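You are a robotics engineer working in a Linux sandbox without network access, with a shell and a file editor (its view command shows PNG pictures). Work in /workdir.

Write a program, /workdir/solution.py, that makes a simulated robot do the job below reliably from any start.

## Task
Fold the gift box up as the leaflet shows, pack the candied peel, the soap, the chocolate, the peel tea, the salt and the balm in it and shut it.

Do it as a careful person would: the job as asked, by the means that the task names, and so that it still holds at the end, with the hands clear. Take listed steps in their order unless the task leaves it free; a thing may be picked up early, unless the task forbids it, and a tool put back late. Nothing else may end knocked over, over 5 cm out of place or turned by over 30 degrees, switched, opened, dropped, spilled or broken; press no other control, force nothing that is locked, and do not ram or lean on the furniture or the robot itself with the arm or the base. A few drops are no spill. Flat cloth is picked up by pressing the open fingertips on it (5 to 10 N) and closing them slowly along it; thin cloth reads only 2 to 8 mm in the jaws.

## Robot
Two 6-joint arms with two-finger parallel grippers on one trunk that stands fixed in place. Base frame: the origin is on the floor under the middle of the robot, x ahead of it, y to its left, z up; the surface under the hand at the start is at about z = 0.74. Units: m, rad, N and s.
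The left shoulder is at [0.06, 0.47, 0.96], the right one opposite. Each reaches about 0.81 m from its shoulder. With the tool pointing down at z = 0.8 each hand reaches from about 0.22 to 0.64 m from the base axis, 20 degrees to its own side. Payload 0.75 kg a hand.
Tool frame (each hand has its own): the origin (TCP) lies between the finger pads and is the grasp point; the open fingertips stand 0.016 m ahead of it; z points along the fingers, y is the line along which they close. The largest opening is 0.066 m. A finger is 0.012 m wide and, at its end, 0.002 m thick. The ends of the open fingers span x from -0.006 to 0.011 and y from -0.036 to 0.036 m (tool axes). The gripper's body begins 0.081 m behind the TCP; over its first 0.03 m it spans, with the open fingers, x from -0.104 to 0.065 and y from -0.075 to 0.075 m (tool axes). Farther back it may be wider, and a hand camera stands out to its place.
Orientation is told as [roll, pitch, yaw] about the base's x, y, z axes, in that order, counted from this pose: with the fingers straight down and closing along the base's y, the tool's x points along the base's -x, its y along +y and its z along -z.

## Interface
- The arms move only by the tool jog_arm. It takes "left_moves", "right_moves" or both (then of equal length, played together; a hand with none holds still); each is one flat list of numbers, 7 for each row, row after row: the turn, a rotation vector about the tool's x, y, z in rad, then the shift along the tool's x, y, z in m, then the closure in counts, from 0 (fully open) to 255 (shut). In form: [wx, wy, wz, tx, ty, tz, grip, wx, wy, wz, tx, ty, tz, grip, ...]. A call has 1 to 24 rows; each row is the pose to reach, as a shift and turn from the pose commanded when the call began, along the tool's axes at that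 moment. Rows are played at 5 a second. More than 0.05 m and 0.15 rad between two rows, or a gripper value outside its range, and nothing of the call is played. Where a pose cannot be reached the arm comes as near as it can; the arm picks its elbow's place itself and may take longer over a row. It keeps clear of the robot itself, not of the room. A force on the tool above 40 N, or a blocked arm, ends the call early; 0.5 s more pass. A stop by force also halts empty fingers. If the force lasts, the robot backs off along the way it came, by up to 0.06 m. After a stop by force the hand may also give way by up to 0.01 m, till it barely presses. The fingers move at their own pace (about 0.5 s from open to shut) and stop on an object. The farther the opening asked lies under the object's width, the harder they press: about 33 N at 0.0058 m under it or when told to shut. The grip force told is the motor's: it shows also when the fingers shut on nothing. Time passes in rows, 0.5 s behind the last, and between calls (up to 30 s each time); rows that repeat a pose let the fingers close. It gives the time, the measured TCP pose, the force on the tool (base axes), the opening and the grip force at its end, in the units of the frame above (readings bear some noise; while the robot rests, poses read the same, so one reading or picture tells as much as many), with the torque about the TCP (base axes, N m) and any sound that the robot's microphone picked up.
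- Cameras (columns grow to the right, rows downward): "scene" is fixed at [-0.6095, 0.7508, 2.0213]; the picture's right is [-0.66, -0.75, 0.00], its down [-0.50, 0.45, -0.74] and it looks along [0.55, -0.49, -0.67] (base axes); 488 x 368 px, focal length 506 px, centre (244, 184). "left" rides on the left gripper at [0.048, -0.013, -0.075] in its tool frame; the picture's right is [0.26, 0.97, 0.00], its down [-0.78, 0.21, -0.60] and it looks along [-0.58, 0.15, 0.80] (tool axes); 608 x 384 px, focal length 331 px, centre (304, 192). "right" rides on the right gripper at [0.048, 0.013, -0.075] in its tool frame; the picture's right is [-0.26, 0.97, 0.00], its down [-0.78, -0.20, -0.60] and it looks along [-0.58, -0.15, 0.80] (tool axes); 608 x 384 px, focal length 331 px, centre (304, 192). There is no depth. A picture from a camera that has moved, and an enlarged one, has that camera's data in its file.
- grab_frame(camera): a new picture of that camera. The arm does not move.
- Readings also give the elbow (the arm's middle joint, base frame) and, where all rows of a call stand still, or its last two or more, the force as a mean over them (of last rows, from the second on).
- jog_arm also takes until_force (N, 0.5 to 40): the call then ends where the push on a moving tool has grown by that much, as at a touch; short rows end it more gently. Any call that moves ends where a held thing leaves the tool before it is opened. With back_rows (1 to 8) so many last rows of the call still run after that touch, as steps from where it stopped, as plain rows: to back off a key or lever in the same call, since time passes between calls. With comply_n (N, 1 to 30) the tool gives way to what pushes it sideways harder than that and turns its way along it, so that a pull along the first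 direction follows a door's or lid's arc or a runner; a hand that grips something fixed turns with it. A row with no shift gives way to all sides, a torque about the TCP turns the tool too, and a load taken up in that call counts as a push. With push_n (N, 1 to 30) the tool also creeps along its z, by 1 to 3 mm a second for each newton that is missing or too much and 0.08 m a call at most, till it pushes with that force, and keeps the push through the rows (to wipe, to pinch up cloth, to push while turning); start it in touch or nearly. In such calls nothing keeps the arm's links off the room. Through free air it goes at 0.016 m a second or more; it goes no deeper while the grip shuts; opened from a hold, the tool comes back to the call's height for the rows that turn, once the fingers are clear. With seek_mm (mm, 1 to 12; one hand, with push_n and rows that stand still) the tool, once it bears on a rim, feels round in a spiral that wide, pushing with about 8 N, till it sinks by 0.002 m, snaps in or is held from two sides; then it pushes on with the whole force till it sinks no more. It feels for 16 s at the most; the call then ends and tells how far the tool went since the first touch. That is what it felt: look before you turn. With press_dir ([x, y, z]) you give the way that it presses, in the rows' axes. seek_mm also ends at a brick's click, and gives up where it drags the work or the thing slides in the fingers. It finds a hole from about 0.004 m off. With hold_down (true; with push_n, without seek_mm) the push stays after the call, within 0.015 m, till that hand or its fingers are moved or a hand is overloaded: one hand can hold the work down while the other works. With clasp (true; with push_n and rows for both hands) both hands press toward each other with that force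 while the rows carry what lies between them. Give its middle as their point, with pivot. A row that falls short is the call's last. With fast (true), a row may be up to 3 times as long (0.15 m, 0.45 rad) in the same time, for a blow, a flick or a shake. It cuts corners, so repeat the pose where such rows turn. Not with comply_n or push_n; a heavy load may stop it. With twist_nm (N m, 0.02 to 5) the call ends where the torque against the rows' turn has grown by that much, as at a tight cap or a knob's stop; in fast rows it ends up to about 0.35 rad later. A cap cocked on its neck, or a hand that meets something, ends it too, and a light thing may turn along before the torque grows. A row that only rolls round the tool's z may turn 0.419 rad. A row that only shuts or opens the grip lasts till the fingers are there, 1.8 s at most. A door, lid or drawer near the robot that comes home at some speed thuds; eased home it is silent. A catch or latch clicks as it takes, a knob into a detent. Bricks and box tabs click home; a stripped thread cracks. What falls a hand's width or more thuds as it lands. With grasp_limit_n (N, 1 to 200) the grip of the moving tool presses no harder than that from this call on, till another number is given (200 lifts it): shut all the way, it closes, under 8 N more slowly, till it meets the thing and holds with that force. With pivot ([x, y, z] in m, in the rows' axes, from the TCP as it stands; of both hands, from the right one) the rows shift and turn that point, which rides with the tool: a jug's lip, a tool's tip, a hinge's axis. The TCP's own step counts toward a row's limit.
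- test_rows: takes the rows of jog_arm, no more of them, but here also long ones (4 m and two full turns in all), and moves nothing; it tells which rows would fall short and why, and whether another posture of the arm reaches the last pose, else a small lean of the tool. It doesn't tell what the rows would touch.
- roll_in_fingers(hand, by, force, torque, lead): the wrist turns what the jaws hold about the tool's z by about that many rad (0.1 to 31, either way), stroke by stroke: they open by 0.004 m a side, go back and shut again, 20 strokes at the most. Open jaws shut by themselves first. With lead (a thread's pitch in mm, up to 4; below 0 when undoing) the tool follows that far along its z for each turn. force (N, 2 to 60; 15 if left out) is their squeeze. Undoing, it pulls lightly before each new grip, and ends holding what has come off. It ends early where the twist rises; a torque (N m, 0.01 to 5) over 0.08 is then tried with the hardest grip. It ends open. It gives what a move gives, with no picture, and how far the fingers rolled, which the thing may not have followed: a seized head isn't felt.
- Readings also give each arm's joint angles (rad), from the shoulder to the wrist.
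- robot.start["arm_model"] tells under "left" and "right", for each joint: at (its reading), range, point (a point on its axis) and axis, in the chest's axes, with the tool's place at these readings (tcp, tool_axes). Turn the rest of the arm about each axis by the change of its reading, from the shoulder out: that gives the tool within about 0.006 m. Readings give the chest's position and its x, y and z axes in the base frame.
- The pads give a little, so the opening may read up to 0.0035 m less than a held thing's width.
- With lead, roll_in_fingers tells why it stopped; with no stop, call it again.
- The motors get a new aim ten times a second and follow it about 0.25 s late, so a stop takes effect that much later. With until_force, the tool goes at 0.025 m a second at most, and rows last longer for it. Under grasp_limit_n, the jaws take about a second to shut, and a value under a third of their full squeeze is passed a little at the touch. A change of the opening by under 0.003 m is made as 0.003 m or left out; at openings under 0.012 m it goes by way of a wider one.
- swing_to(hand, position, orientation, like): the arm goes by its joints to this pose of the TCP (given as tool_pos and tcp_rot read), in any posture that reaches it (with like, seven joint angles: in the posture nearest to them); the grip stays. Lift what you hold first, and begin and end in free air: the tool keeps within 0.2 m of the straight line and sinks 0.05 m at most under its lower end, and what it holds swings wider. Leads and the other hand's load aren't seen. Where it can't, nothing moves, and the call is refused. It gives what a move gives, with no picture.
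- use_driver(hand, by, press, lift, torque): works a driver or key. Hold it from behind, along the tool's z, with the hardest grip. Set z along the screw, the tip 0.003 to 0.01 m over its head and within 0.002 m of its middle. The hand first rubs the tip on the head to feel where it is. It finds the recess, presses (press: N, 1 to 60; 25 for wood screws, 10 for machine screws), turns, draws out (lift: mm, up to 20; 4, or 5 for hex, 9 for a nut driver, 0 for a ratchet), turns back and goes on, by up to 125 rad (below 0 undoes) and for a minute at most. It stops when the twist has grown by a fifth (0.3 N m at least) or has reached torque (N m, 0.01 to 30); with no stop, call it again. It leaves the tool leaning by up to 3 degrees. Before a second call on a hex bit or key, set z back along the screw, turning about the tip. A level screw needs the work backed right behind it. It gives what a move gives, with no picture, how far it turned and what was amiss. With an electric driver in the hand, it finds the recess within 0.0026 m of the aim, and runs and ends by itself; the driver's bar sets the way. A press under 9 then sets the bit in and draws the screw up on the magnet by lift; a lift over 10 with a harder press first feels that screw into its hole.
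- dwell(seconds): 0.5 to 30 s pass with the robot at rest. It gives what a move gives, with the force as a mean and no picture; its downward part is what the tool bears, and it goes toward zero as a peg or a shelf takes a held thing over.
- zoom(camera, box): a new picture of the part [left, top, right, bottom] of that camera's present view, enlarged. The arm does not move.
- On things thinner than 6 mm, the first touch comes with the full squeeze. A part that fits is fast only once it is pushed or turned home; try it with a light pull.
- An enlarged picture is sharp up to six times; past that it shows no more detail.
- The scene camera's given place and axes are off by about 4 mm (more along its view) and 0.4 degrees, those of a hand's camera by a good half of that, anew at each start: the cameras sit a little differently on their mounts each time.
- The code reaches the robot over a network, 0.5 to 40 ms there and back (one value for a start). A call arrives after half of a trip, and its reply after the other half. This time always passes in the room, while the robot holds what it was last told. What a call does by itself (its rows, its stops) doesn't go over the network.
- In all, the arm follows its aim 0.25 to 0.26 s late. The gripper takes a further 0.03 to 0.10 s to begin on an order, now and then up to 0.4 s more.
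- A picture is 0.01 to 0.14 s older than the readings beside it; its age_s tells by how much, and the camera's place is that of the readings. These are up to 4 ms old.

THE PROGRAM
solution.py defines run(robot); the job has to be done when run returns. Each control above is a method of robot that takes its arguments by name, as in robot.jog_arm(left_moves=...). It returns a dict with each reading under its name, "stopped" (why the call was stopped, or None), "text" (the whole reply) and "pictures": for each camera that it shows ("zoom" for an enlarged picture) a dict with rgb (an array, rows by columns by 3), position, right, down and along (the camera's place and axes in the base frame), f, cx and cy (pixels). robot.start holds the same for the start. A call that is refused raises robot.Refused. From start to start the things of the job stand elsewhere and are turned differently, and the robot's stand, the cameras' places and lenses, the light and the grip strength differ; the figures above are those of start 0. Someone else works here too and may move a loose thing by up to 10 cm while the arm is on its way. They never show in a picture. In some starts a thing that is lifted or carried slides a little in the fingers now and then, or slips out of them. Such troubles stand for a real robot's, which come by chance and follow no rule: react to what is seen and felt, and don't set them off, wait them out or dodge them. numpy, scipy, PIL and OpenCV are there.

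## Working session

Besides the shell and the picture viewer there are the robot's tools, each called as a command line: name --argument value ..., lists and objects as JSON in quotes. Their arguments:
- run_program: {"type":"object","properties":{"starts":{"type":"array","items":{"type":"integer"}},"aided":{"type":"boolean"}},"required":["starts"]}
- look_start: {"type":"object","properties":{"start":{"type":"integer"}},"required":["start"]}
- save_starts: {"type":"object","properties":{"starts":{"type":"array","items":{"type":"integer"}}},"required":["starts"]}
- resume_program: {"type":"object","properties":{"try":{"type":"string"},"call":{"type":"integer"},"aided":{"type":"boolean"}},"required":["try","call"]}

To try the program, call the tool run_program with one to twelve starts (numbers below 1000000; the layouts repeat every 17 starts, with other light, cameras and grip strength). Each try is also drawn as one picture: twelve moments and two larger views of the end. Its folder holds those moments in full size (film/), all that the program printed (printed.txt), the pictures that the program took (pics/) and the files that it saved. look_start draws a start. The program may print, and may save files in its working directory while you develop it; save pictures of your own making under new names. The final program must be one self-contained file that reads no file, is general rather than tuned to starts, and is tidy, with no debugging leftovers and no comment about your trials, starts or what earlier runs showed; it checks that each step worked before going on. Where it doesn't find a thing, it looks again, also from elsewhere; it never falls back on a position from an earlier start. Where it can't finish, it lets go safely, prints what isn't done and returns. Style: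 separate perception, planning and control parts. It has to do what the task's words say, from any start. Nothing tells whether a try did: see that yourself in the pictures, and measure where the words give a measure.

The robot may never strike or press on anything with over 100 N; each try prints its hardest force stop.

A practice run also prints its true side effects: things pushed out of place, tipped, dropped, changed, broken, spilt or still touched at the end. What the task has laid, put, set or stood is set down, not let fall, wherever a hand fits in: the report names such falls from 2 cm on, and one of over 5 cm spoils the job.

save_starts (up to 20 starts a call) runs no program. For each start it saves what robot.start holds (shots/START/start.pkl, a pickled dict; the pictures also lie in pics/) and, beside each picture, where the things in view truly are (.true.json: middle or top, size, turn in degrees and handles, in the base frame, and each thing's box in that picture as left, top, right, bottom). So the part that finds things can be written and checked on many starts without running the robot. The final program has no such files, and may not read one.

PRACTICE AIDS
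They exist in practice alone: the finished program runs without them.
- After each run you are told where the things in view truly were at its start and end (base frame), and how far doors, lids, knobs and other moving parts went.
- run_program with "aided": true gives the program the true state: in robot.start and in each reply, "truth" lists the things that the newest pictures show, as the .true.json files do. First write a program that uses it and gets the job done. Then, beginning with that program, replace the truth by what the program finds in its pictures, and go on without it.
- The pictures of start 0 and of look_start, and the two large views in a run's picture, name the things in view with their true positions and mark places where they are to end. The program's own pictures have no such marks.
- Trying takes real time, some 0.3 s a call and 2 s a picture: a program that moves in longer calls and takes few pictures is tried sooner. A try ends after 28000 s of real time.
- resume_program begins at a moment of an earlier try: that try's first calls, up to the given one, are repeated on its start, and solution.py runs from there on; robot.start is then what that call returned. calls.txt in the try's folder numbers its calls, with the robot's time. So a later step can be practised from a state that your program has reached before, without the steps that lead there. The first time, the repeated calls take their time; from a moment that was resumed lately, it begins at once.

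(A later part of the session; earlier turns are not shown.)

View /workdir/m.png

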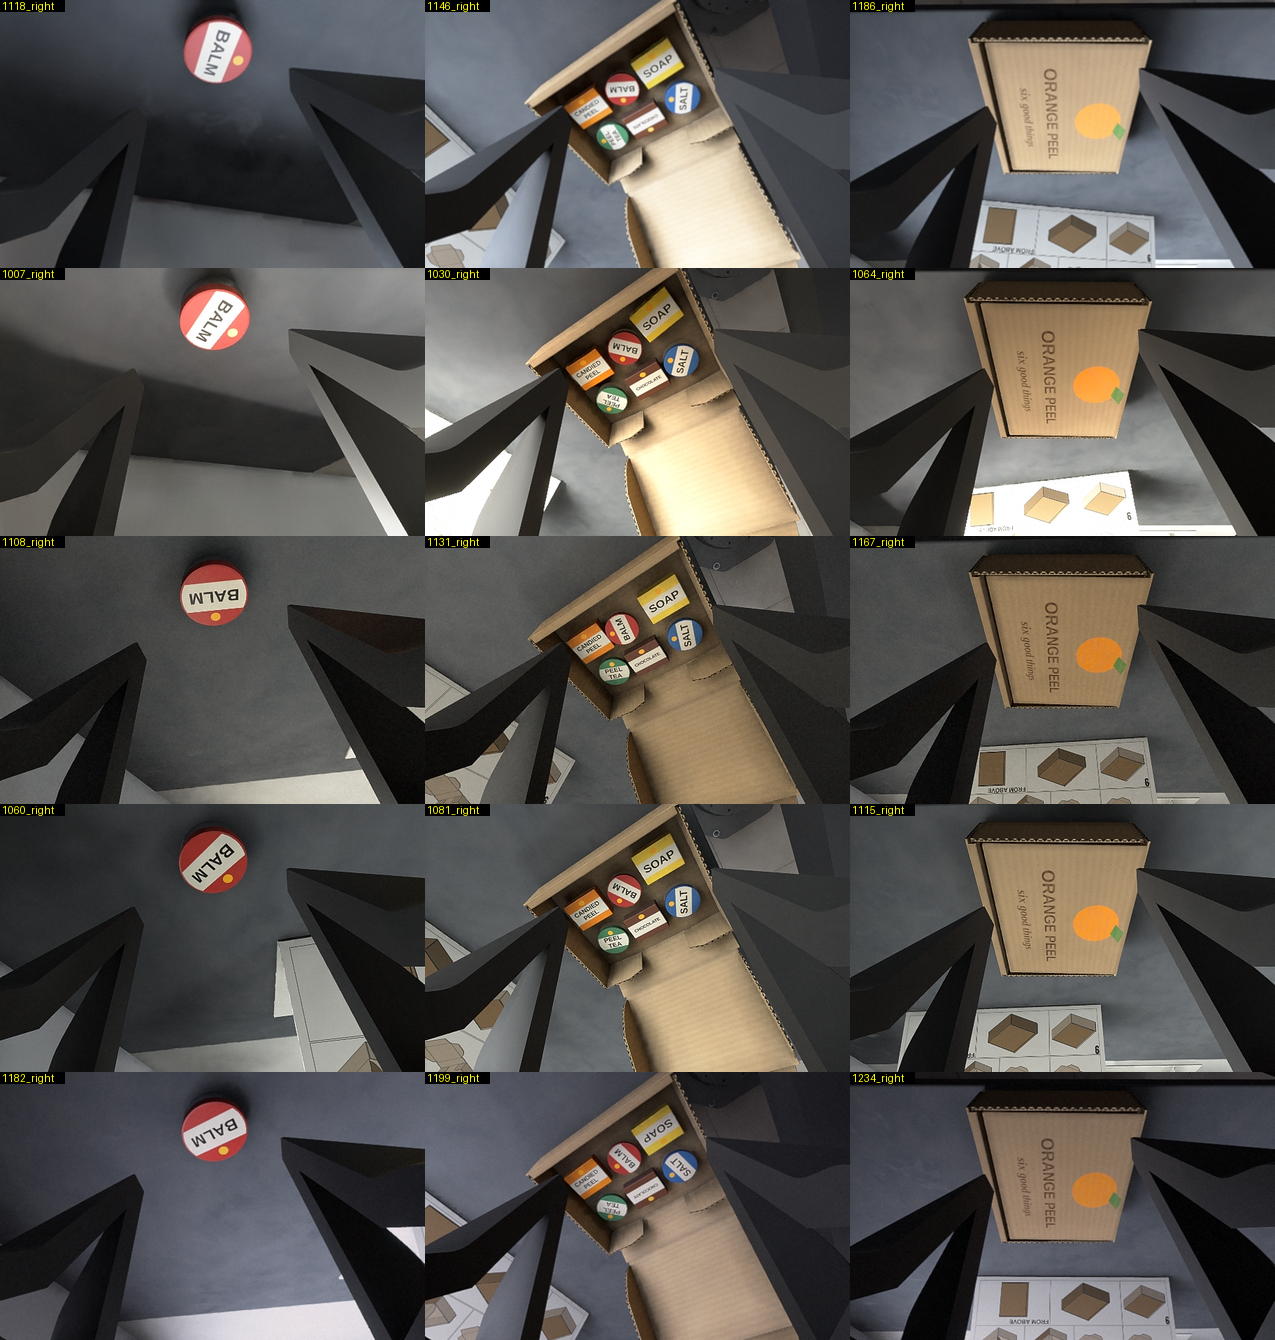

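run_program --starts '[524,525,526,527,528,7001,7002,7003,7004,7005,7006,7007]'

```text
start 524: the program ran to its end; ended at 1623 s after 1008 calls; force stops 0; side effects: none; picture: runs/118_start524/film.png
truly, at the start (base frame, m): gift box middle [0.449, 0.036, 0.741], turned 6.0 degrees; candied peel middle [0.337, -0.272, 0.749], turned -93.0 degrees; gift box inside top [0.449, 0.038, 0.743], turned 6.0 degrees; soap middle [0.433, -0.247, 0.749], turned -82.0 degrees; chocolate middle [0.549, -0.245, 0.748], turned -107.0 degrees; peel tea middle [0.297, -0.384, 0.749], turned -77.0 degrees; salt middle [0.418, -0.355, 0.749], turned -74.0 degrees; balm middle [0.594, -0.359, 0.748], turned -74.0 degrees; gift box left side middle [0.325, 0.024, 0.741], turned to 0.0 degrees (shut 90.0, open 0.0); gift box left front ear middle [0.336, -0.083, 0.741], turned to -0.0 degrees (shut 90.0, open 0.0); gift box left back ear middle [0.315, 0.131, 0.741], turned to 0.0 degrees (shut 90.0, open 0.0); gift box inner wall middle [0.466, -0.133, 0.741], turned to -0.0 degrees (shut 90.0, open 0.0); gift box front wall middle [0.46, -0.072, 0.741], turned to -0.0 degrees (shut 90.0, open 0.0); gift box back wall middle [0.438, 0.145, 0.741], turned to -0.0 degrees (shut 90.0, open 0.0); gift box wall top middle [0.463, -0.103, 0.741], turned to -0.0 degrees (shut 90.0, open 0.0); gift box left lid wing middle [0.315, 0.241, 0.741], turned to 0.0 degrees (shut 90.0, open 0.0)
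truly, at the end (base frame, m): gift box middle [0.356, -0.025, 0.741], turned 0.0 degrees; candied peel middle [0.416, -0.052, 0.752], turned -179.0 degrees; gift box inside top [0.356, -0.024, 0.743], turned 0.0 degrees; soap middle [0.302, -0.05, 0.752], turned -179.0 degrees; chocolate middle [0.357, 0.007, 0.751], turned -180.0 degrees; peel tea middle [0.414, 0.004, 0.752], turned -38.0 degrees; salt middle [0.302, 0.007, 0.752], turned -92.0 degrees; balm middle [0.354, -0.051, 0.751], turned -27.0 degrees; gift box wall top middle [0.356, -0.104, 0.797], turned to 88.4 degrees (shut 90.0, open 0.0); gift box front wall middle [0.356, -0.107, 0.769], turned to 89.5 degrees (shut 90.0, open 0.0); gift box inner wall middle [0.356, -0.1, 0.77], turned to 90.9 degrees (shut 90.0, open 0.0); gift box back wall middle [0.357, 0.057, 0.769], turned to 87.8 degrees (shut 90.0, open 0.0); gift box left back ear middle [0.29, 0.054, 0.769], turned to 89.5 degrees (shut 90.0, open 0.0); gift box right back ear middle [0.424, 0.053, 0.769], turned to 89.5 degrees (shut 90.0, open 0.0); gift box lid middle [0.356, -0.018, 0.795], turned to 93.4 degrees (shut 90.0, open 0.0); gift box left side middle [0.26, -0.025, 0.769], turned to 89.5 degrees (shut 90.0, open 0.0)
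truly, parts that move: gift box left side turns from 90 (shut) to 0 (open) degrees: 0 at the start, 0 to 147.3 on the way, 89.5 at the end; gift box left front ear turns from 90 (shut) to 0 (open) degrees: -0 at the start, -26.9 to 155.5 on the way, 89.6 at the end; gift box left back ear turns from 90 (shut) to 0 (open) degrees: 0 at the start, -27.2 to 154.8 on the way, 89.5 at the end; gift box inner wall turns from 90 (shut) to 0 (open) degrees: -0 at the start, -0 to 129.7 on the way, 90.9 at the end; gift box front wall turns from 90 (shut) to 0 (open) degrees: -0 at the start, -2.8 to 90.6 on the way, 89.5 at the end; gift box back wall turns from 90 (shut) to 0 (open) degrees: -0 at the start, -1.5 to 90.5 on the way, 87.8 at the end; gift box wall top turns from 90 (shut) to 0 (open) degrees: -0 at the start, -0.2 to 89.9 on the way, 88.4 at the end; gift box left lid wing turns from 90 (shut) to 0 (open) degrees: 0 at the start, 0 to 161 on the way, 94.4 at the end
The box is folded, packed and shut.

start 525: the program ran to its end; ended at 1671 s after 1040 calls; force stops 0; side effects: none; picture: runs/118_start525/film.png
truly, at the start (base frame, m): gift box middle [0.409, 0.053, 0.741], turned -34.0 degrees; candied peel middle [0.326, -0.24, 0.749], turned -54.0 degrees; gift box inside top [0.41, 0.054, 0.743], turned -34.0 degrees; soap middle [0.411, -0.225, 0.749], turned -84.0 degrees; chocolate middle [0.552, -0.191, 0.748], turned -80.0 degrees; peel tea middle [0.384, -0.332, 0.749], turned -71.0 degrees; salt middle [0.457, -0.362, 0.749], turned -79.0 degrees; balm middle [0.539, -0.351, 0.748], turned -91.0 degrees; gift box left front ear middle [0.246, 0.033, 0.741], turned to -0.0 degrees (shut 90.0, open 0.0); gift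 box front wall middle [0.347, -0.038, 0.741], turned to -0.0 degrees (shut 90.0, open 0.0); gift box wall top middle [0.33, -0.063, 0.741], turned to -0.0 degrees (shut 90.0, open 0.0); gift box inner wall middle [0.313, -0.088, 0.741], turned to -0.0 degrees (shut 90.0, open 0.0); gift box left side middle [0.306, 0.122, 0.741], turned to 0.0 degrees (shut 90.0, open 0.0); gift box right front ear middle [0.451, -0.106, 0.741], turned to -0.0 degrees (shut 90.0, open 0.0); gift box right side middle [0.511, -0.017, 0.741], turned to 0.0 degrees (shut 90.0, open 0.0); gift box left back ear middle [0.366, 0.211, 0.741], turned to 0.0 degrees (shut 90.0, open 0.0)
truly, at the end (base frame, m): gift box middle [0.355, -0.024, 0.741], turned -1.0 degrees; candied peel middle [0.412, -0.052, 0.752], turned -180.0 degrees; gift box inside top [0.355, -0.022, 0.743], turned -1.0 degrees; soap middle [0.302, -0.051, 0.752], turned -179.0 degrees; chocolate middle [0.356, 0.009, 0.751], turned 179.0 degrees; peel tea middle [0.415, 0.004, 0.752], turned -96.0 degrees; salt middle [0.301, 0.005, 0.752], turned -95.0 degrees; balm middle [0.359, -0.048, 0.751], turned -105.0 degrees; gift box wall top middle [0.353, -0.102, 0.797], turned to 89.6 degrees (shut 90.0, open 0.0); gift box front wall middle [0.353, -0.106, 0.769], turned to 89.5 degrees (shut 90.0, open 0.0); gift box inner wall middle [0.353, -0.099, 0.769], turned to 89.7 degrees (shut 90.0, open 0.0); gift box back wall middle [0.356, 0.059, 0.769], turned to 87.8 degrees (shut 90.0, open 0.0); gift box left back ear middle [0.289, 0.056, 0.769], turned to 89.5 degrees (shut 90.0, open 0.0); gift box right back ear middle [0.423, 0.053, 0.769], turned to 89.5 degrees (shut 90.0, open 0.0); gift box lid middle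 [0.355, -0.017, 0.795], turned to 93.5 degrees (shut 90.0, open 0.0); gift box left side middle [0.258, -0.022, 0.769], turned to 89.7 degrees (shut 90.0, open 0.0)
truly, parts that move: gift box left front ear turns from 90 (shut) to 0 (open) degrees: -0 at the start, -27.8 to 154.9 on the way, 89.6 at the end; gift box front wall turns from 90 (shut) to 0 (open) degrees: -0 at the start, -3 to 90.5 on the way, 89.5 at the end; gift box wall top turns from 90 (shut) to 0 (open) degrees: -0 at the start, -0.3 to 91.6 on the way, 89.6 at the end; gift box inner wall turns from 90 (shut) to 0 (open) degrees: -0 at the start, -0 to 135.2 on the way, 89.7 at the end; gift box left side turns from 90 (shut) to 0 (open) degrees: 0 at the start, 0 to 147.9 on the way, 89.7 at the end; gift box right front ear turns from 90 (shut) to 0 (open) degrees: -0 at the start, -39 to 150.5 on the way, 89.6 at the end; gift box right side turns from 90 (shut) to 0 (open) degrees: 0 at the start, 0 to 150.9 on the way, 89.7 at the end; gift box left back ear turns from 90 (shut) to 0 (open) degrees: 0 at the start, -27.8 to 155.2 on the way, 89.5 at the end
The box is folded, packed and shut.

start 526: the program ran to its end; ended at 1918 s after 1223 calls; force stops 0; side effects: none; picture: runs/118_start526/film.png
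truly, at the start (base frame, m): gift box middle [0.45, 0.056, 0.741], turned -10.0 degrees; candied peel middle [0.372, -0.277, 0.749], turned -108.0 degrees; gift box inside top [0.45, 0.058, 0.743], turned -10.0 degrees; soap middle [0.462, -0.285, 0.749], turned -101.0 degrees; chocolate middle [0.545, -0.204, 0.748], turned -91.0 degrees; peel tea middle [0.298, -0.327, 0.749], turned -92.0 degrees; salt middle [0.442, -0.394, 0.749], turned -105.0 degrees; balm middle [0.617, -0.294, 0.748], turned -106.0 degrees; gift box left side middle [0.328, 0.078, 0.741], turned to 0.0 degrees (shut 90.0, open 0.0); gift box left front ear middle [0.309, -0.028, 0.741], turned to -0.0 degrees (shut 90.0, open 0.0); gift box front wall middle [0.431, -0.052, 0.741], turned to -0.0 degrees (shut 90.0, open 0.0); gift box wall top middle [0.426, -0.082, 0.741], turned to -0.0 degrees (shut 90.0, open 0.0); gift box inner wall middle [0.42, -0.112, 0.741], turned to -0.0 degrees (shut 90.0, open 0.0); gift box left back ear middle [0.346, 0.184, 0.741], turned to 0.0 degrees (shut 90.0, open 0.0); gift box back wall middle [0.469, 0.164, 0.741], turned to -0.0 degrees (shut 90.0, open 0.0); gift box right side middle [0.572, 0.035, 0.741], turned to 0.0 degrees (shut 90.0, open 0.0)
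truly, at the end (base frame, m): gift box middle [0.361, -0.021, 0.741], turned 0.0 degrees; candied peel middle [0.417, -0.048, 0.752], turned -178.0 degrees; gift box inside top [0.361, -0.02, 0.743], turned 0.0 degrees; soap middle [0.308, -0.047, 0.752], turned -180.0 degrees; chocolate middle [0.36, 0.01, 0.751], turned 180.0 degrees; peel tea middle [0.42, 0.008, 0.752], turned -58.0 degrees; salt middle [0.304, 0.008, 0.752], turned -117.0 degrees; balm middle [0.36, -0.046, 0.751], turned -153.0 degrees; gift box wall top middle [0.361, -0.1, 0.797], turned to 88.2 degrees (shut 90.0, open 0.0); gift box front wall middle [0.361, -0.103, 0.769], turned to 89.5 degrees (shut 90.0, open 0.0); gift box inner wall middle [0.361, -0.096, 0.77], turned to 91.1 degrees (shut 90.0, open 0.0); gift box back wall middle [0.361, 0.061, 0.769], turned to 87.8 degrees (shut 90.0, open 0.0); gift box left back ear middle [0.294, 0.057, 0.769], turned to 89.6 degrees (shut 90.0, open 0.0); gift box right back ear middle [0.429, 0.057, 0.769], turned to 89.6 degrees (shut 90.0, open 0.0); gift box lid middle [0.361, -0.014, 0.794], turned to 94.0 degrees (shut 90.0, open 0.0); gift box left side middle [0.264, -0.021, 0.769], turned to 89.5 degrees (shut 90.0, open 0.0)
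truly, parts that move: gift box left side turns from 90 (shut) to 0 (open) degrees: 0 at the start, 0 to 146.4 on the way, 89.5 at the end; gift box left front ear turns from 90 (shut) to 0 (open) degrees: -0 at the start, -24.1 to 155.6 on the way, 89.6 at the end; gift box front wall turns from 90 (shut) to 0 (open) degrees: -0 at the start, -2.8 to 90.6 on the way, 89.5 at the end; gift box wall top turns from 90 (shut) to 0 (open) degrees: -0 at the start, -0.2 to 89.6 on the way, 88.2 at the end; gift box inner wall turns from 90 (shut) to 0 (open) degrees: -0 at the start, -0 to 131.8 on the way, 91.1 at the end; gift box left back ear turns from 90 (shut) to 0 (open) degrees: 0 at the start, -24.4 to 155.3 on the way, 89.6 at the end; gift box back wall turns from 90 (shut) to 0 (open) degrees: -0 at the start, -0.9 to 90.5 on the way, 87.8 at the end; gift box right side turns from 90 (shut) to 0 (open) degrees: 0 at the start, 0 to 151.1 on the way, 89.2 at the end
The box is folded, packed and shut.

start 527: the program ran to its end; ended at 1691 s after 1032 calls; force stops 0; side effects: none; picture: runs/118_start527/film.png
truly, at the start (base frame, m): gift box middle [0.389, 0.055, 0.741], turned 5.0 degrees; candied peel middle [0.307, -0.25, 0.749], turned -78.0 degrees; gift box inside top [0.389, 0.056, 0.743], turned 5.0 degrees; soap middle [0.458, -0.26, 0.749], turned -114.0 degrees; chocolate middle [0.572, -0.211, 0.748], turned -71.0 degrees; peel tea middle [0.346, -0.36, 0.749], turned -88.0 degrees; salt middle [0.421, -0.405, 0.749], turned -118.0 degrees; balm middle [0.502, -0.364, 0.748], turned -120.0 degrees; gift box left side middle [0.265, 0.044, 0.741], turned to -0.0 degrees (shut 90.0, open 0.0); gift box left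 front ear middle [0.274, -0.063, 0.741], turned to -0.0 degrees (shut 90.0, open 0.0); gift box front wall middle [0.398, -0.054, 0.741], turned to -0.0 degrees (shut 90.0, open 0.0); gift box left back ear middle [0.256, 0.151, 0.741], turned to 0.0 degrees (shut 90.0, open 0.0); gift box wall top middle [0.401, -0.085, 0.741], turned to -0.0 degrees (shut 90.0, open 0.0); gift box back wall middle [0.38, 0.163, 0.741], turned to -0.0 degrees (shut 90.0, open 0.0); gift box inner wall middle [0.403, -0.115, 0.741], turned to -0.0 degrees (shut 90.0, open 0.0); gift box right side middle [0.512, 0.065, 0.741], turned to 0.0 degrees (shut 90.0, open 0.0)
truly, at the end (base frame, m): gift box middle [0.369, -0.02, 0.741], turned 1.0 degrees; candied peel middle [0.429, -0.046, 0.752], turned -178.0 degrees; gift box inside top [0.369, -0.018, 0.743], turned 1.0 degrees; soap middle [0.314, -0.047, 0.752], turned -178.0 degrees; chocolate middle [0.369, 0.014, 0.751], turned 1.0 degrees; peel tea middle [0.429, 0.013, 0.752], turned -48.0 degrees; salt middle [0.311, 0.01, 0.752], turned -97.0 degrees; balm middle [0.367, -0.044, 0.751], turned -133.0 degrees; gift box wall top middle [0.37, -0.098, 0.797], turned to 87.9 degrees (shut 90.0, open 0.0); gift box front wall middle [0.37, -0.102, 0.769], turned to 89.5 degrees (shut 90.0, open 0.0); gift box inner wall middle [0.37, -0.095, 0.77], turned to 91.4 degrees (shut 90.0, open 0.0); gift box back wall middle [0.368, 0.063, 0.769], turned to 87.8 degrees (shut 90.0, open 0.0); gift box left back ear middle [0.301, 0.058, 0.769], turned to 89.6 degrees (shut 90.0, open 0.0); gift box right back ear middle [0.435, 0.059, 0.769], turned to 89.6 degrees (shut 90.0, open 0.0); gift box lid middle [0.369, -0.013, 0.794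], turned to 94.2 degrees (shut 90.0, open 0.0); gift box left side middle [0.272, -0.021, 0.769], turned to 89.6 degrees (shut 90.0, open 0.0)
truly, parts that move: gift box left side turns from 90 (shut) to 0 (open) degrees: -0 at the start, -0 to 148.4 on the way, 89.6 at the end; gift box left front ear turns from 90 (shut) to 0 (open) degrees: -0 at the start, -28.4 to 154.3 on the way, 89.6 at the end; gift box front wall turns from 90 (shut) to 0 (open) degrees: -0 at the start, -4.3 to 90.5 on the way, 89.5 at the end; gift box left back ear turns from 90 (shut) to 0 (open) degrees: 0 at the start, -28.8 to 155.3 on the way, 89.6 at the end; gift box wall top turns from 90 (shut) to 0 (open) degrees: -0 at the start, -0.2 to 89.3 on the way, 87.9 at the end; gift box back wall turns from 90 (shut) to 0 (open) degrees: -0 at the start, -0.9 to 90.5 on the way, 87.8 at the end; gift box inner wall turns from 90 (shut) to 0 (open) degrees: -0 at the start, -0 to 134.2 on the way, 91.4 at the end; gift box right side turns from 90 (shut) to 0 (open) degrees: 0 at the start, 0 to 150.5 on the way, 89.6 at the end
The box is folded, packed and shut.

start 528: the program ran to its end; ended at 1757 s after 1076 calls; force stops 0; side effects: none; picture: runs/118_start528/film.png
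truly, at the start (base frame, m): gift box middle [0.421, 0.021, 0.741], turned 11.0 degrees; candied peel middle [0.346, -0.233, 0.749], turned -97.0 degrees; gift box inside top [0.421, 0.022, 0.743], turned 11.0 degrees; soap middle [0.449, -0.249, 0.749], turned -114.0 degrees; chocolate middle [0.554, -0.25, 0.748], turned -62.0 degrees; peel tea middle [0.351, -0.367, 0.749], turned -64.0 degrees; salt middle [0.451, -0.364, 0.749], turned -63.0 degrees; balm middle [0.546, -0.335, 0.748], turned -86.0 degrees; gift box left side middle [0.299, -0.003, 0.741], turned to 0.0 degrees (shut 90.0, open 0.0); gift box left front ear middle [0.32, -0.109, 0.741], turned to -0.0 degrees (shut 90.0, open 0.0); gift box left back ear middle [0.279, 0.103, 0.741], turned to 0.0 degrees (shut 90.0, open 0.0); gift box front wall middle [0.442, -0.087, 0.741], turned to -0.0 degrees (shut 90.0, open 0.0); gift box wall top middle [0.448, -0.117, 0.741], turned to -0.0 degrees (shut 90.0, open 0.0); gift box back wall middle [0.4, 0.128, 0.741], turned to -0.0 degrees (shut 90.0, open 0.0); gift box inner wall middle [0.453, -0.147, 0.741], turned to -0.0 degrees (shut 90.0, open 0.0); gift box left lid wing middle [0.269, 0.212, 0.741], turned to 0.0 degrees (shut 90.0, open 0.0)
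truly, at the end (base frame, m): gift box middle [0.36, -0.028, 0.741], turned -2.0 degrees; candied peel middle [0.416, -0.057, 0.752], turned 178.0 degrees; gift box inside top [0.36, -0.026, 0.743], turned -2.0 degrees; soap middle [0.306, -0.052, 0.752], turned 179.0 degrees; chocolate middle [0.362, 0.007, 0.751], turned -2.0 degrees; peel tea middle [0.418, 0.001, 0.752], turned -116.0 degrees; salt middle [0.304, 0.005, 0.752], turned -80.0 degrees; balm middle [0.36, -0.053, 0.751], turned -133.0 degrees; gift box wall top middle [0.357, -0.106, 0.797], turned to 87.3 degrees (shut 90.0, open 0.0); gift box front wall middle [0.357, -0.11, 0.769], turned to 89.5 degrees (shut 90.0, open 0.0); gift box inner wall middle [0.357, -0.103, 0.77], turned to 92.0 degrees (shut 90.0, open 0.0); gift box back wall middle [0.363, 0.055, 0.769], turned to 87.8 degrees (shut 90.0, open 0.0); gift box left back ear middle [0.296, 0.053, 0.769], turned to 89.5 degrees (shut 90.0, open 0.0); gift box right back ear middle [0.43, 0.048, 0.769], turned to 89.5 degrees (shut 90.0, open 0.0); gift box lid middle [0.36, -0.021, 0.795], turned to 93.4 degrees (shut 90.0, open 0.0); gift box left side middle [0.263, -0.024, 0.769], turned to 89.5 degrees (shut 90.0, open 0.0)
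truly, parts that move: gift box left side turns from 90 (shut) to 0 (open) degrees: 0 at the start, 0 to 147.8 on the way, 89.5 at the end; gift box left front ear turns from 90 (shut) to 0 (open) degrees: -0 at the start, -27.7 to 155.2 on the way, 89.6 at the end; gift box left back ear turns from 90 (shut) to 0 (open) degrees: 0 at the start, -27.8 to 155.4 on the way, 89.5 at the end; gift box front wall turns from 90 (shut) to 0 (open) degrees: -0 at the start, -1.2 to 90.6 on the way, 89.5 at the end; gift box wall top turns from 90 (shut) to 0 (open) degrees: -0 at the start, -0.2 to 88.8 on the way, 87.3 at the end; gift box back wall turns from 90 (shut) to 0 (open) degrees: -0 at the start, -0.6 to 90.5 on the way, 87.8 at the end; gift box inner wall turns from 90 (shut) to 0 (open) degrees: -0 at the start, -0 to 135.8 on the way, 92 at the end; gift box left lid wing turns from 90 (shut) to 0 (open) degrees: 0 at the start, 0 to 159 on the way, 93 at the end
The box is folded, packed and shut.

start 7001: the program ran to its end; ended at 1611 s after 994 calls; force stops 0; side effects: none; picture: runs/118_start7001/film.png
truly, at the start (base frame, m): gift box middle [0.449, 0.036, 0.741], turned 6.0 degrees; candied peel middle [0.337, -0.272, 0.749], turned -93.0 degrees; gift box inside top [0.449, 0.038, 0.743], turned 6.0 degrees; soap middle [0.433, -0.247, 0.749], turned -82.0 degrees; chocolate middle [0.549, -0.245, 0.748], turned -107.0 degrees; peel tea middle [0.297, -0.384, 0.749], turned -77.0 degrees; salt middle [0.418, -0.355, 0.749], turned -74.0 degrees; balm middle [0.594, -0.359, 0.748], turned -74.0 degrees; gift box left side middle [0.325, 0.024, 0.741], turned to 0.0 degrees (shut 90.0, open 0.0); gift box left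 front ear middle [0.336, -0.083, 0.741], turned to -0.0 degrees (shut 90.0, open 0.0); gift box left back ear middle [0.315, 0.131, 0.741], turned to 0.0 degrees (shut 90.0, open 0.0); gift box front wall middle [0.46, -0.072, 0.741], turned to -0.0 degrees (shut 90.0, open 0.0); gift box wall top middle [0.463, -0.103, 0.741], turned to -0.0 degrees (shut 90.0, open 0.0); gift box back wall middle [0.438, 0.145, 0.741], turned to -0.0 degrees (shut 90.0, open 0.0); gift box inner wall middle [0.466, -0.133, 0.741], turned to -0.0 degrees (shut 90.0, open 0.0); gift box left lid wing middle [0.315, 0.241, 0.741], turned to 0.0 degrees (shut 90.0, open 0.0)
truly, at the end (base frame, m): gift box middle [0.353, -0.02, 0.741], turned 0.0 degrees; candied peel middle [0.41, -0.046, 0.752], turned -179.0 degrees; gift box inside top [0.353, -0.019, 0.743], turned 0.0 degrees; soap middle [0.3, -0.05, 0.752], turned -177.0 degrees; chocolate middle [0.35, 0.01, 0.751], turned -180.0 degrees; peel tea middle [0.412, 0.008, 0.752], turned -157.0 degrees; salt middle [0.296, 0.009, 0.752], turned -94.0 degrees; balm middle [0.353, -0.046, 0.751], turned -26.0 degrees; gift box wall top middle [0.354, -0.099, 0.797], turned to 87.6 degrees (shut 90.0, open 0.0); gift box front wall middle [0.354, -0.102, 0.769], turned to 89.5 degrees (shut 90.0, open 0.0); gift box inner wall middle [0.354, -0.095, 0.77], turned to 91.7 degrees (shut 90.0, open 0.0); gift box back wall middle [0.353, 0.062, 0.769], turned to 87.8 degrees (shut 90.0, open 0.0); gift box left back ear middle [0.286, 0.058, 0.769], turned to 89.6 degrees (shut 90.0, open 0.0); gift box right back ear middle [0.42, 0.058, 0.769], turned to 89.6 degrees (shut 90.0, open 0.0); gift box lid middle [0.353, -0.013,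 0.794], turned to 93.8 degrees (shut 90.0, open 0.0); gift box left side middle [0.257, -0.021, 0.769], turned to 89.5 degrees (shut 90.0, open 0.0)
truly, parts that move: gift box left side turns from 90 (shut) to 0 (open) degrees: 0 at the start, 0 to 148.1 on the way, 89.5 at the end; gift box left front ear turns from 90 (shut) to 0 (open) degrees: -0 at the start, -27.8 to 156.2 on the way, 89.6 at the end; gift box left back ear turns from 90 (shut) to 0 (open) degrees: 0 at the start, -27.8 to 155.6 on the way, 89.6 at the end; gift box front wall turns from 90 (shut) to 0 (open) degrees: -0 at the start, -2.8 to 90.6 on the way, 89.5 at the end; gift box wall top turns from 90 (shut) to 0 (open) degrees: -0 at the start, -0.2 to 89 on the way, 87.6 at the end; gift box back wall turns from 90 (shut) to 0 (open) degrees: -0 at the start, -0.6 to 90.5 on the way, 87.8 at the end; gift box inner wall turns from 90 (shut) to 0 (open) degrees: -0 at the start, -0 to 131.8 on the way, 91.7 at the end; gift box left lid wing turns from 90 (shut) to 0 (open) degrees: 0 at the start, 0 to 158.3 on the way, 92.5 at the end
The box is folded, packed and shut.

start 7002: the program ran to its end; ended at 1641 s after 1046 calls; force stops 0; side effects: none; picture: runs/118_start7002/film.png
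truly, at the start (base frame, m): gift box middle [0.409, 0.053, 0.741], turned -34.0 degrees; candied peel middle [0.326, -0.24, 0.749], turned -54.0 degrees; gift box inside top [0.41, 0.054, 0.743], turned -34.0 degrees; soap middle [0.411, -0.225, 0.749], turned -84.0 degrees; chocolate middle [0.552, -0.191, 0.748], turned -80.0 degrees; peel tea middle [0.384, -0.332, 0.749], turned -71.0 degrees; salt middle [0.457, -0.362, 0.749], turned -79.0 degrees; balm middle [0.539, -0.351, 0.748], turned -91.0 degrees; gift box front wall middle [0.347, -0.038, 0.741], turned to -0.0 degrees (shut 90.0, open 0.0); gift box wall top middle [0.33, -0.063, 0.741], turned to -0.0 degrees (shut 90.0, open 0.0); gift box inner wall middle [0.313, -0.088, 0.741], turned to -0.0 degrees (shut 90.0, open 0.0); gift box left front ear middle [0.246, 0.033, 0.741], turned to -0.0 degrees (shut 90.0, open 0.0); gift box right front ear middle [0.451, -0.106, 0.741], turned to -0.0 degrees (shut 90.0, open 0.0); gift box left side middle [0.306, 0.122, 0.741], turned to 0.0 degrees (shut 90.0, open 0.0); gift box right side middle [0.511, -0.017, 0.741], turned to 0.0 degrees (shut 90.0, open 0.0); gift box back wall middle [0.47, 0.143, 0.741], turned to -0.0 degrees (shut 90.0, open 0.0)
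truly, at the end (base frame, m): gift box middle [0.354, -0.026, 0.741], turned 0.0 degrees; candied peel middle [0.411, -0.053, 0.752], turned -178.0 degrees; gift box inside top [0.354, -0.024, 0.743], turned 0.0 degrees; soap middle [0.3, -0.053, 0.752], turned -180.0 degrees; chocolate middle [0.355, 0.007, 0.751], turned -180.0 degrees; peel tea middle [0.415, 0.003, 0.752], turned -94.0 degrees; salt middle [0.299, 0.003, 0.752], turned -94.0 degrees; balm middle [0.356, -0.045, 0.751], turned -103.0 degrees; gift box wall top middle [0.354, -0.105, 0.796], turned to 92.0 degrees (shut 90.0, open 0.0); gift box front wall middle [0.354, -0.108, 0.769], turned to 89.5 degrees (shut 90.0, open 0.0); gift box inner wall middle [0.354, -0.101, 0.769], turned to 87.3 degrees (shut 90.0, open 0.0); gift box back wall middle [0.354, 0.057, 0.769], turned to 87.8 degrees (shut 90.0, open 0.0); gift box left back ear middle [0.287, 0.053, 0.769], turned to 89.5 degrees (shut 90.0, open 0.0); gift box right back ear middle [0.421, 0.052, 0.769], turned to 89.5 degrees (shut 90.0, open 0.0); gift box lid middle [0.354, -0.019, 0.795], turned to 93.2 degrees (shut 90.0, open 0.0); gift box left lid wing middle [0.262, -0.022, 0.774], turned to 90.6 degrees (shut 90.0, open 0.0)
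truly, parts that move: gift box front wall turns from 90 (shut) to 0 (open) degrees: -0 at the start, -1.6 to 90.5 on the way, 89.5 at the end; gift box wall top turns from 90 (shut) to 0 (open) degrees: -0 at the start, -0.2 to 93.9 on the way, 92 at the end; gift box inner wall turns from 90 (shut) to 0 (open) degrees: -0 at the start, -0 to 135.7 on the way, 87.3 at the end; gift box left front ear turns from 90 (shut) to 0 (open) degrees: -0 at the start, -25.6 to 155.3 on the way, 89.6 at the end; gift box right front ear turns from 90 (shut) to 0 (open) degrees: -0 at the start, -42.1 to 153.3 on the way, 89.6 at the end; gift box left side turns from 90 (shut) to 0 (open) degrees: 0 at the start, 0 to 147 on the way, 89.6 at the end; gift box right side turns from 90 (shut) to 0 (open) degrees: 0 at the start, 0 to 151.6 on the way, 89.7 at the end; gift box back wall turns from 90 (shut) to 0 (open) degrees: -0 at the start, -0.6 to 90.5 on the way, 87.8 at the end
The box is folded, packed and shut.

start 7003: the program ran to its end; ended at 1698 s after 1079 calls; force stops 1, the hardest at 40 N; side effects: none; picture: runs/118_start7003/film.png
truly, at the start (base frame, m): gift box middle [0.45, 0.056, 0.741], turned -10.0 degrees; candied peel middle [0.372, -0.277, 0.749], turned -108.0 degrees; gift box inside top [0.45, 0.058, 0.743], turned -10.0 degrees; soap middle [0.462, -0.286, 0.749], turned -101.0 degrees; chocolate middle [0.545, -0.204, 0.748], turned -91.0 degrees; peel tea middle [0.298, -0.327, 0.749], turned -92.0 degrees; salt middle [0.442, -0.394, 0.749], turned -105.0 degrees; balm middle [0.617, -0.294, 0.748], turned -106.0 degrees; gift box left side middle [0.328, 0.077, 0.741], turned to 0.0 degrees (shut 90.0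, open 0.0); gift box left front ear middle [0.309, -0.028, 0.741], turned to -0.0 degrees (shut 90.0, open 0.0); gift box front wall middle [0.431, -0.052, 0.741], turned to -0.0 degrees (shut 90.0, open 0.0); gift box wall top middle [0.426, -0.082, 0.741], turned to -0.0 degrees (shut 90.0, open 0.0); gift box left back ear middle [0.347, 0.183, 0.741], turned to 0.0 degrees (shut 90.0, open 0.0); gift box inner wall middle [0.42, -0.112, 0.741], turned to -0.0 degrees (shut 90.0, open 0.0); gift box back wall middle [0.469, 0.164, 0.741], turned to -0.0 degrees (shut 90.0, open 0.0); gift box right side middle [0.572, 0.034, 0.741], turned to 0.0 degrees (shut 90.0, open 0.0)
truly, at the end (base frame, m): gift box middle [0.362, -0.011, 0.741], turned 1.0 degrees; candied peel middle [0.321, -0.058, 0.752], turned 91.0 degrees; gift box inside top [0.362, -0.009, 0.743], turned 1.0 degrees; soap middle [0.365, 0.021, 0.752], turned -179.0 degrees; chocolate middle [0.405, -0.05, 0.751], turned -89.0 degrees; peel tea middle [0.349, 0.048, 0.766], turned 20.0 degrees; salt middle [0.404, 0.004, 0.764], turned -31.0 degrees; balm middle [0.358, -0.048, 0.761], turned -65.0 degrees; gift box wall top middle [0.363, -0.09, 0.797], turned to 87.7 degrees (shut 90.0, open 0.0); gift box front wall middle [0.363, -0.093, 0.769], turned to 89.5 degrees (shut 90.0, open 0.0); gift box inner wall middle [0.363, -0.086, 0.77], turned to 91.6 degrees (shut 90.0, open 0.0); gift box back wall middle [0.361, 0.072, 0.769], turned to 87.4 degrees (shut 90.0, open 0.0); gift box left back ear middle [0.295, 0.067, 0.768], turned to 89.5 degrees (shut 90.0, open 0.0); gift box right back ear middle [0.429, 0.068, 0.769], turned to 89.4 degrees (shut 90.0, open 0.0); gift box lid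 middle [0.362, -0.003, 0.802], turned to 88.3 degrees (shut 90.0, open 0.0); gift box left side middle [0.266, -0.012, 0.769], turned to 91.3 degrees (shut 90.0, open 0.0)
truly, parts that move: gift box left side turns from 90 (shut) to 0 (open) degrees: 0 at the start, 0 to 145.7 on the way, 91.3 at the end; gift box left front ear turns from 90 (shut) to 0 (open) degrees: -0 at the start, -22.1 to 155.1 on the way, 89.6 at the end; gift box front wall turns from 90 (shut) to 0 (open) degrees: -0 at the start, -2.9 to 90.6 on the way, 89.5 at the end; gift box wall top turns from 90 (shut) to 0 (open) degrees: -0 at the start, -0.1 to 89.7 on the way, 87.7 at the end; gift box left back ear turns from 90 (shut) to 0 (open) degrees: 0 at the start, -22.4 to 154.9 on the way, 89.5 at the end; gift box inner wall turns from 90 (shut) to 0 (open) degrees: -0 at the start, -0 to 132.1 on the way, 91.6 at the end; gift box back wall turns from 90 (shut) to 0 (open) degrees: -0 at the start, -1.3 to 90.5 on the way, 87.4 at the end; gift box right side turns from 90 (shut) to 0 (open) degrees: 0 at the start, 0 to 151.5 on the way, 89.2 at the end
The box is folded, packed and shut.

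start 7004: the program ran to its end; ended at 1862 s after 1177 calls; force stops 0; side effects: none; picture: runs/118_start7004/film.png
truly, at the start (base frame, m): gift box middle [0.389, 0.055, 0.741], turned 5.0 degrees; candied peel middle [0.307, -0.25, 0.749], turned -78.0 degrees; gift box inside top [0.389, 0.056, 0.743], turned 5.0 degrees; soap middle [0.458, -0.26, 0.749], turned -114.0 degrees; chocolate middle [0.572, -0.211, 0.748], turned -71.0 degrees; peel tea middle [0.346, -0.36, 0.749], turned -88.0 degrees; salt middle [0.421, -0.405, 0.749], turned -118.0 degrees; balm middle [0.502, -0.364, 0.748], turned -120.0 degrees; gift box left front ear middle [0.274, -0.063, 0.741], turned to -0.0 degrees (shut 90.0, open 0.0); gift box left side middle [0.265, 0.044, 0.741], turned to -0.0 degrees (shut 90.0, open 0.0); gift box front wall middle [0.398, -0.054, 0.741], turned to -0.0 degrees (shut 90.0, open 0.0); gift box wall top middle [0.401, -0.085, 0.741], turned to -0.0 degrees (shut 90.0, open 0.0); gift box inner wall middle [0.403, -0.115, 0.741], turned to -0.0 degrees (shut 90.0, open 0.0); gift box left back ear middle [0.256, 0.151, 0.741], turned to 0.0 degrees (shut 90.0, open 0.0); gift box back wall middle [0.38, 0.163, 0.741], turned to -0.0 degrees (shut 90.0, open 0.0); gift box right front ear middle [0.521, -0.042, 0.741], turned to -0.0 degrees (shut 90.0, open 0.0)
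truly, at the end (base frame, m): gift box middle [0.369, -0.017, 0.741], turned 0.0 degrees; candied peel middle [0.425, -0.044, 0.752], turned -177.0 degrees; gift box inside top [0.369, -0.016, 0.743], turned 0.0 degrees; soap middle [0.314, -0.044, 0.752], turned -178.0 degrees; chocolate middle [0.369, 0.016, 0.751], turned 0.0 degrees; peel tea middle [0.428, 0.015, 0.752], turned -170.0 degrees; salt middle [0.312, 0.012, 0.752], turned -98.0 degrees; balm middle [0.37, -0.042, 0.751], turned -133.0 degrees; gift box wall top middle [0.369, -0.096, 0.797], turned to 88.8 degrees (shut 90.0, open 0.0); gift box front wall middle [0.369, -0.099, 0.769], turned to 89.5 degrees (shut 90.0, open 0.0); gift box inner wall middle [0.369, -0.092, 0.77], turned to 90.5 degrees (shut 90.0, open 0.0); gift box back wall middle [0.368, 0.065, 0.769], turned to 87.8 degrees (shut 90.0, open 0.0); gift box left back ear middle [0.301, 0.061, 0.769], turned to 89.6 degrees (shut 90.0, open 0.0); gift box right back ear middle [0.435, 0.062, 0.769], turned to 89.6 degrees (shut 90.0, open 0.0); gift box lid middle [0.369, -0.01, 0.794], turned to 93.9 degrees (shut 90.0, open 0.0); gift box left side middle [0.272, -0.018, 0.769], turned to 89.5 degrees (shut 90.0, open 0.0)
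truly, parts that move: gift box left front ear turns from 90 (shut) to 0 (open) degrees: -0 at the start, -28.9 to 155.1 on the way, 89.6 at the end; gift box left side turns from 90 (shut) to 0 (open) degrees: -0 at the start, -0 to 148.5 on the way, 89.5 at the end; gift box front wall turns from 90 (shut) to 0 (open) degrees: -0 at the start, -3.8 to 90.6 on the way, 89.5 at the end; gift box wall top turns from 90 (shut) to 0 (open) degrees: -0 at the start, -0.2 to 90.3 on the way, 88.8 at the end; gift box inner wall turns from 90 (shut) to 0 (open) degrees: -0 at the start, -0 to 133.1 on the way, 90.5 at the end; gift box left back ear turns from 90 (shut) to 0 (open) degrees: 0 at the start, -29.4 to 155 on the way, 89.6 at the end; gift box back wall turns from 90 (shut) to 0 (open) degrees: -0 at the start, -1.2 to 90.5 on the way, 87.8 at the end; gift box right front ear turns from 90 (shut) to 0 (open) degrees: -0 at the start, -39.3 to 150.6 on the way, 89.6 at the end
The box is folded, packed and shut.

start 7005: the program ran to its end; ended at 1668 s after 1045 calls; force stops 0; side effects: none; picture: runs/118_start7005/film.png
truly, at the start (base frame, m): gift box middle [0.421, 0.021, 0.741], turned 11.0 degrees; candied peel middle [0.346, -0.233, 0.749], turned -97.0 degrees; gift box inside top [0.421, 0.022, 0.743], turned 11.0 degrees; soap middle [0.449, -0.249, 0.749], turned -114.0 degrees; chocolate middle [0.554, -0.25, 0.748], turned -62.0 degrees; peel tea middle [0.351, -0.367, 0.749], turned -64.0 degrees; salt middle [0.451, -0.364, 0.749], turned -63.0 degrees; balm middle [0.546, -0.335, 0.748], turned -86.0 degrees; gift box left side middle [0.299, -0.003, 0.741], turned to 0.0 degrees (shut 90.0, open 0.0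); gift box left front ear middle [0.32, -0.109, 0.741], turned to -0.0 degrees (shut 90.0, open 0.0); gift box left back ear middle [0.279, 0.103, 0.741], turned to 0.0 degrees (shut 90.0, open 0.0); gift box front wall middle [0.442, -0.087, 0.741], turned to -0.0 degrees (shut 90.0, open 0.0); gift box wall top middle [0.448, -0.117, 0.741], turned to -0.0 degrees (shut 90.0, open 0.0); gift box back wall middle [0.4, 0.128, 0.741], turned to -0.0 degrees (shut 90.0, open 0.0); gift box inner wall middle [0.453, -0.147, 0.741], turned to -0.0 degrees (shut 90.0, open 0.0); gift box left lid wing middle [0.269, 0.212, 0.741], turned to 0.0 degrees (shut 90.0, open 0.0)
truly, at the end (base frame, m): gift box middle [0.358, -0.031, 0.741], turned -1.0 degrees; candied peel middle [0.416, -0.058, 0.752], turned -179.0 degrees; gift box inside top [0.358, -0.029, 0.743], turned -1.0 degrees; soap middle [0.302, -0.056, 0.752], turned 179.0 degrees; chocolate middle [0.36, 0.002, 0.751], turned 0.0 degrees; peel tea middle [0.415, -0.002, 0.752], turned -54.0 degrees; salt middle [0.304, -0.001, 0.752], turned -81.0 degrees; balm middle [0.357, -0.052, 0.751], turned -132.0 degrees; gift box wall top middle [0.357, -0.109, 0.797], turned to 87.4 degrees (shut 90.0, open 0.0); gift box front wall middle [0.357, -0.113, 0.769], turned to 89.5 degrees (shut 90.0, open 0.0); gift box inner wall middle [0.357, -0.105, 0.77], turned to 91.9 degrees (shut 90.0, open 0.0); gift box back wall middle [0.359, 0.052, 0.769], turned to 87.8 degrees (shut 90.0, open 0.0); gift box left back ear middle [0.292, 0.049, 0.769], turned to 89.5 degrees (shut 90.0, open 0.0); gift box right back ear middle [0.426, 0.047, 0.769], turned to 89.5 degrees (shut 90.0, open 0.0); gift box lid middle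 [0.358, -0.024, 0.795], turned to 93.4 degrees (shut 90.0, open 0.0); gift box left side middle [0.261, -0.029, 0.769], turned to 89.6 degrees (shut 90.0, open 0.0)
truly, parts that move: gift box left side turns from 90 (shut) to 0 (open) degrees: 0 at the start, 0 to 147.3 on the way, 89.6 at the end; gift box left front ear turns from 90 (shut) to 0 (open) degrees: -0 at the start, -26.7 to 155.2 on the way, 89.6 at the end; gift box left back ear turns from 90 (shut) to 0 (open) degrees: 0 at the start, -27.1 to 155 on the way, 89.5 at the end; gift box front wall turns from 90 (shut) to 0 (open) degrees: -0 at the start, -2 to 90.5 on the way, 89.5 at the end; gift box wall top turns from 90 (shut) to 0 (open) degrees: -0 at the start, -0.2 to 88.8 on the way, 87.4 at the end; gift box back wall turns from 90 (shut) to 0 (open) degrees: -0 at the start, -0.3 to 90.5 on the way, 87.8 at the end; gift box inner wall turns from 90 (shut) to 0 (open) degrees: -0 at the start, -0 to 136.5 on the way, 91.9 at the end; gift box left lid wing turns from 90 (shut) to 0 (open) degrees: 0 at the start, 0 to 157.4 on the way, 92.3 at the end
The box is folded, packed and shut.

start 7006: the program ran to its end; ended at 1667 s after 1026 calls; force stops 0; side effects: none; picture: runs/118_start7006/film.png
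truly, at the start (base frame, m): gift box middle [0.44, 0.025, 0.741], turned -17.0 degrees; candied peel middle [0.309, -0.199, 0.749], turned -111.0 degrees; gift box inside top [0.44, 0.027, 0.743], turned -17.0 degrees; soap middle [0.463, -0.271, 0.749], turned -102.0 degrees; chocolate middle [0.562, -0.198, 0.748], turned -105.0 degrees; peel tea middle [0.315, -0.298, 0.749], turned -112.0 degrees; salt middle [0.437, -0.386, 0.749], turned -81.0 degrees; balm middle [0.535, -0.369, 0.748], turned -60.0 degrees; gift box left side middle [0.321, 0.061, 0.741], turned to 0.0 degrees (shut 90.0, open 0.0); gift box left front ear middle [0.29, -0.042, 0.741], turned to -0.0 degrees (shut 90.0, open 0.0); gift box front wall middle [0.409, -0.079, 0.741], turned to -0.0 degrees (shut 90.0, open 0.0); gift box left back ear middle [0.352, 0.164, 0.741], turned to 0.0 degrees (shut 90.0, open 0.0); gift box wall top middle [0.4, -0.109, 0.741], turned to -0.0 degrees (shut 90.0, open 0.0); gift box inner wall middle [0.391, -0.138, 0.741], turned to -0.0 degrees (shut 90.0, open 0.0); gift box back wall middle [0.471, 0.13, 0.741], turned to -0.0 degrees (shut 90.0, open 0.0); gift box right front ear middle [0.528, -0.113, 0.741], turned to -0.0 degrees (shut 90.0, open 0.0)
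truly, at the end (base frame, m): gift box middle [0.36, -0.02, 0.741], turned 0.0 degrees; candied peel middle [0.415, -0.047, 0.752], turned -178.0 degrees; gift box inside top [0.36, -0.018, 0.743], turned 0.0 degrees; soap middle [0.303, -0.048, 0.752], turned -179.0 degrees; chocolate middle [0.361, 0.014, 0.751], turned -179.0 degrees; peel tea middle [0.418, 0.01, 0.752], turned -86.0 degrees; salt middle [0.302, 0.008, 0.752], turned -94.0 degrees; balm middle [0.361, -0.044, 0.751], turned -71.0 degrees; gift box wall top middle [0.361, -0.098, 0.797], turned to 89.1 degrees (shut 90.0, open 0.0); gift box front wall middle [0.361, -0.102, 0.769], turned to 89.5 degrees (shut 90.0, open 0.0); gift box inner wall middle [0.361, -0.095, 0.77], turned to 90.2 degrees (shut 90.0, open 0.0); gift box back wall middle [0.36, 0.063, 0.769], turned to 87.8 degrees (shut 90.0, open 0.0); gift box left back ear middle [0.292, 0.058, 0.769], turned to 89.6 degrees (shut 90.0, open 0.0); gift box right back ear middle [0.427, 0.059, 0.769], turned to 89.6 degrees (shut 90.0, open 0.0); gift box lid middle [0.36, -0.013, 0.794], turned to 94.1 degrees (shut 90.0, open 0.0); gift box left side middle [0.264, -0.021, 0.769], turned to 89.6 degrees (shut 90.0, open 0.0)
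truly, parts that move: gift box left side turns from 90 (shut) to 0 (open) degrees: 0 at the start, 0 to 147.4 on the way, 89.6 at the end; gift box left front ear turns from 90 (shut) to 0 (open) degrees: -0 at the start, -27 to 155.2 on the way, 89.6 at the end; gift box front wall turns from 90 (shut) to 0 (open) degrees: -0 at the start, -2.3 to 90.5 on the way, 89.5 at the end; gift box left back ear turns from 90 (shut) to 0 (open) degrees: 0 at the start, -27.3 to 155 on the way, 89.6 at the end; gift box wall top turns from 90 (shut) to 0 (open) degrees: -0 at the start, -0.2 to 90.5 on the way, 89.1 at the end; gift box inner wall turns from 90 (shut) to 0 (open) degrees: -0 at the start, -0 to 128.9 on the way, 90.2 at the end; gift box back wall turns from 90 (shut) to 0 (open) degrees: -0 at the start, -0.4 to 90.5 on the way, 87.8 at the end; gift box right front ear turns from 90 (shut) to 0 (open) degrees: -0 at the start, -38.6 to 152.7 on the way, 89.6 at the end
The box is folded, packed and shut.

start 7007: the program ran to its end; ended at 1754 s after 1120 calls; force stops 0; side effects: none; picture: runs/118_start7007/film.png
truly, at the start (base frame, m): gift box middle [0.419, 0.076, 0.741], turned -19.0 degrees; candied peel middle [0.336, -0.234, 0.749], turned -115.0 degrees; gift box inside top [0.42, 0.078, 0.743], turned -19.0 degrees; soap middle [0.477, -0.219, 0.749], turned -124.0 degrees; chocolate middle [0.555, -0.181, 0.748], turned -68.0 degrees; peel tea middle [0.368, -0.338, 0.749], turned -103.0 degrees; salt middle [0.475, -0.369, 0.749], turned -107.0 degrees; balm middle [0.556, -0.395, 0.748], turned -84.0 degrees; gift box left front ear middle [0.267, 0.015, 0.741], turned to -0.0 degrees (shut 90.0, open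 0.0); gift box front wall middle [0.384, -0.027, 0.741], turned to -0.0 degrees (shut 90.0, open 0.0); gift box wall top middle [0.374, -0.056, 0.741], turned to -0.0 degrees (shut 90.0, open 0.0); gift box left side middle [0.302, 0.117, 0.741], turned to 0.0 degrees (shut 90.0, open 0.0); gift box inner wall middle [0.364, -0.085, 0.741], turned to -0.0 degrees (shut 90.0, open 0.0); gift box left back ear middle [0.337, 0.219, 0.741], turned to 0.0 degrees (shut 90.0, open 0.0); gift box right front ear middle [0.501, -0.066, 0.741], turned to -0.0 degrees (shut 90.0, open 0.0); gift box back wall middle [0.455, 0.18, 0.741], turned to -0.0 degrees (shut 90.0, open 0.0)
truly, at the end (base frame, m): gift box middle [0.357, -0.017, 0.741], turned 0.0 degrees; candied peel middle [0.413, -0.041, 0.752], turned -180.0 degrees; gift box inside top [0.357, -0.015, 0.743], turned 0.0 degrees; soap middle [0.3, -0.044, 0.752], turned -179.0 degrees; chocolate middle [0.358, 0.016, 0.751], turned 0.0 degrees; peel tea middle [0.413, 0.014, 0.752], turned -56.0 degrees; salt middle [0.3, 0.012, 0.752], turned -118.0 degrees; gift box wall top middle [0.356, -0.095, 0.797], turned to 88.4 degrees (shut 90.0, open 0.0); gift box front wall middle [0.356, -0.099, 0.769], turned to 89.5 degrees (shut 90.0, open 0.0); gift box inner wall middle [0.356, -0.092, 0.77], turned to 90.8 degrees (shut 90.0, open 0.0); gift box back wall middle [0.357, 0.066, 0.769], turned to 87.8 degrees (shut 90.0, open 0.0); gift box left back ear middle [0.29, 0.062, 0.769], turned to 89.5 degrees (shut 90.0, open 0.0); gift box right back ear middle [0.425, 0.061, 0.769], turned to 89.5 degrees (shut 90.0, open 0.0); gift box lid middle [0.357, -0.01, 0.794], turned to 93.9 degrees (shut 90.0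, open 0.0); gift box left side middle [0.26, -0.016, 0.769], turned to 89.6 degrees (shut 90.0, open 0.0); gift box right side middle [0.453, -0.018, 0.769], turned to 89.6 degrees (shut 90.0, open 0.0)
truly, parts that move: gift box left front ear turns from 90 (shut) to 0 (open) degrees: -0 at the start, -22.7 to 156 on the way, 89.6 at the end; gift box front wall turns from 90 (shut) to 0 (open) degrees: -0 at the start, -2.3 to 90.5 on the way, 89.5 at the end; gift box wall top turns from 90 (shut) to 0 (open) degrees: -0 at the start, -0.2 to 89.9 on the way, 88.4 at the end; gift box left side turns from 90 (shut) to 0 (open) degrees: 0 at the start, 0 to 145.9 on the way, 89.6 at the end; gift box inner wall turns from 90 (shut) to 0 (open) degrees: -0 at the start, -0 to 133.9 on the way, 90.8 at the end; gift box left back ear turns from 90 (shut) to 0 (open) degrees: 0 at the start, -23 to 155.8 on the way, 89.5 at the end; gift box right front ear turns from 90 (shut) to 0 (open) degrees: -0 at the start, -39.2 to 153.8 on the way, 89.6 at the end; gift box back wall turns from 90 (shut) to 0 (open) degrees: -0 at the start, -0.7 to 90.5 on the way, 87.8 at the end
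The box is folded, packed and shut.
```

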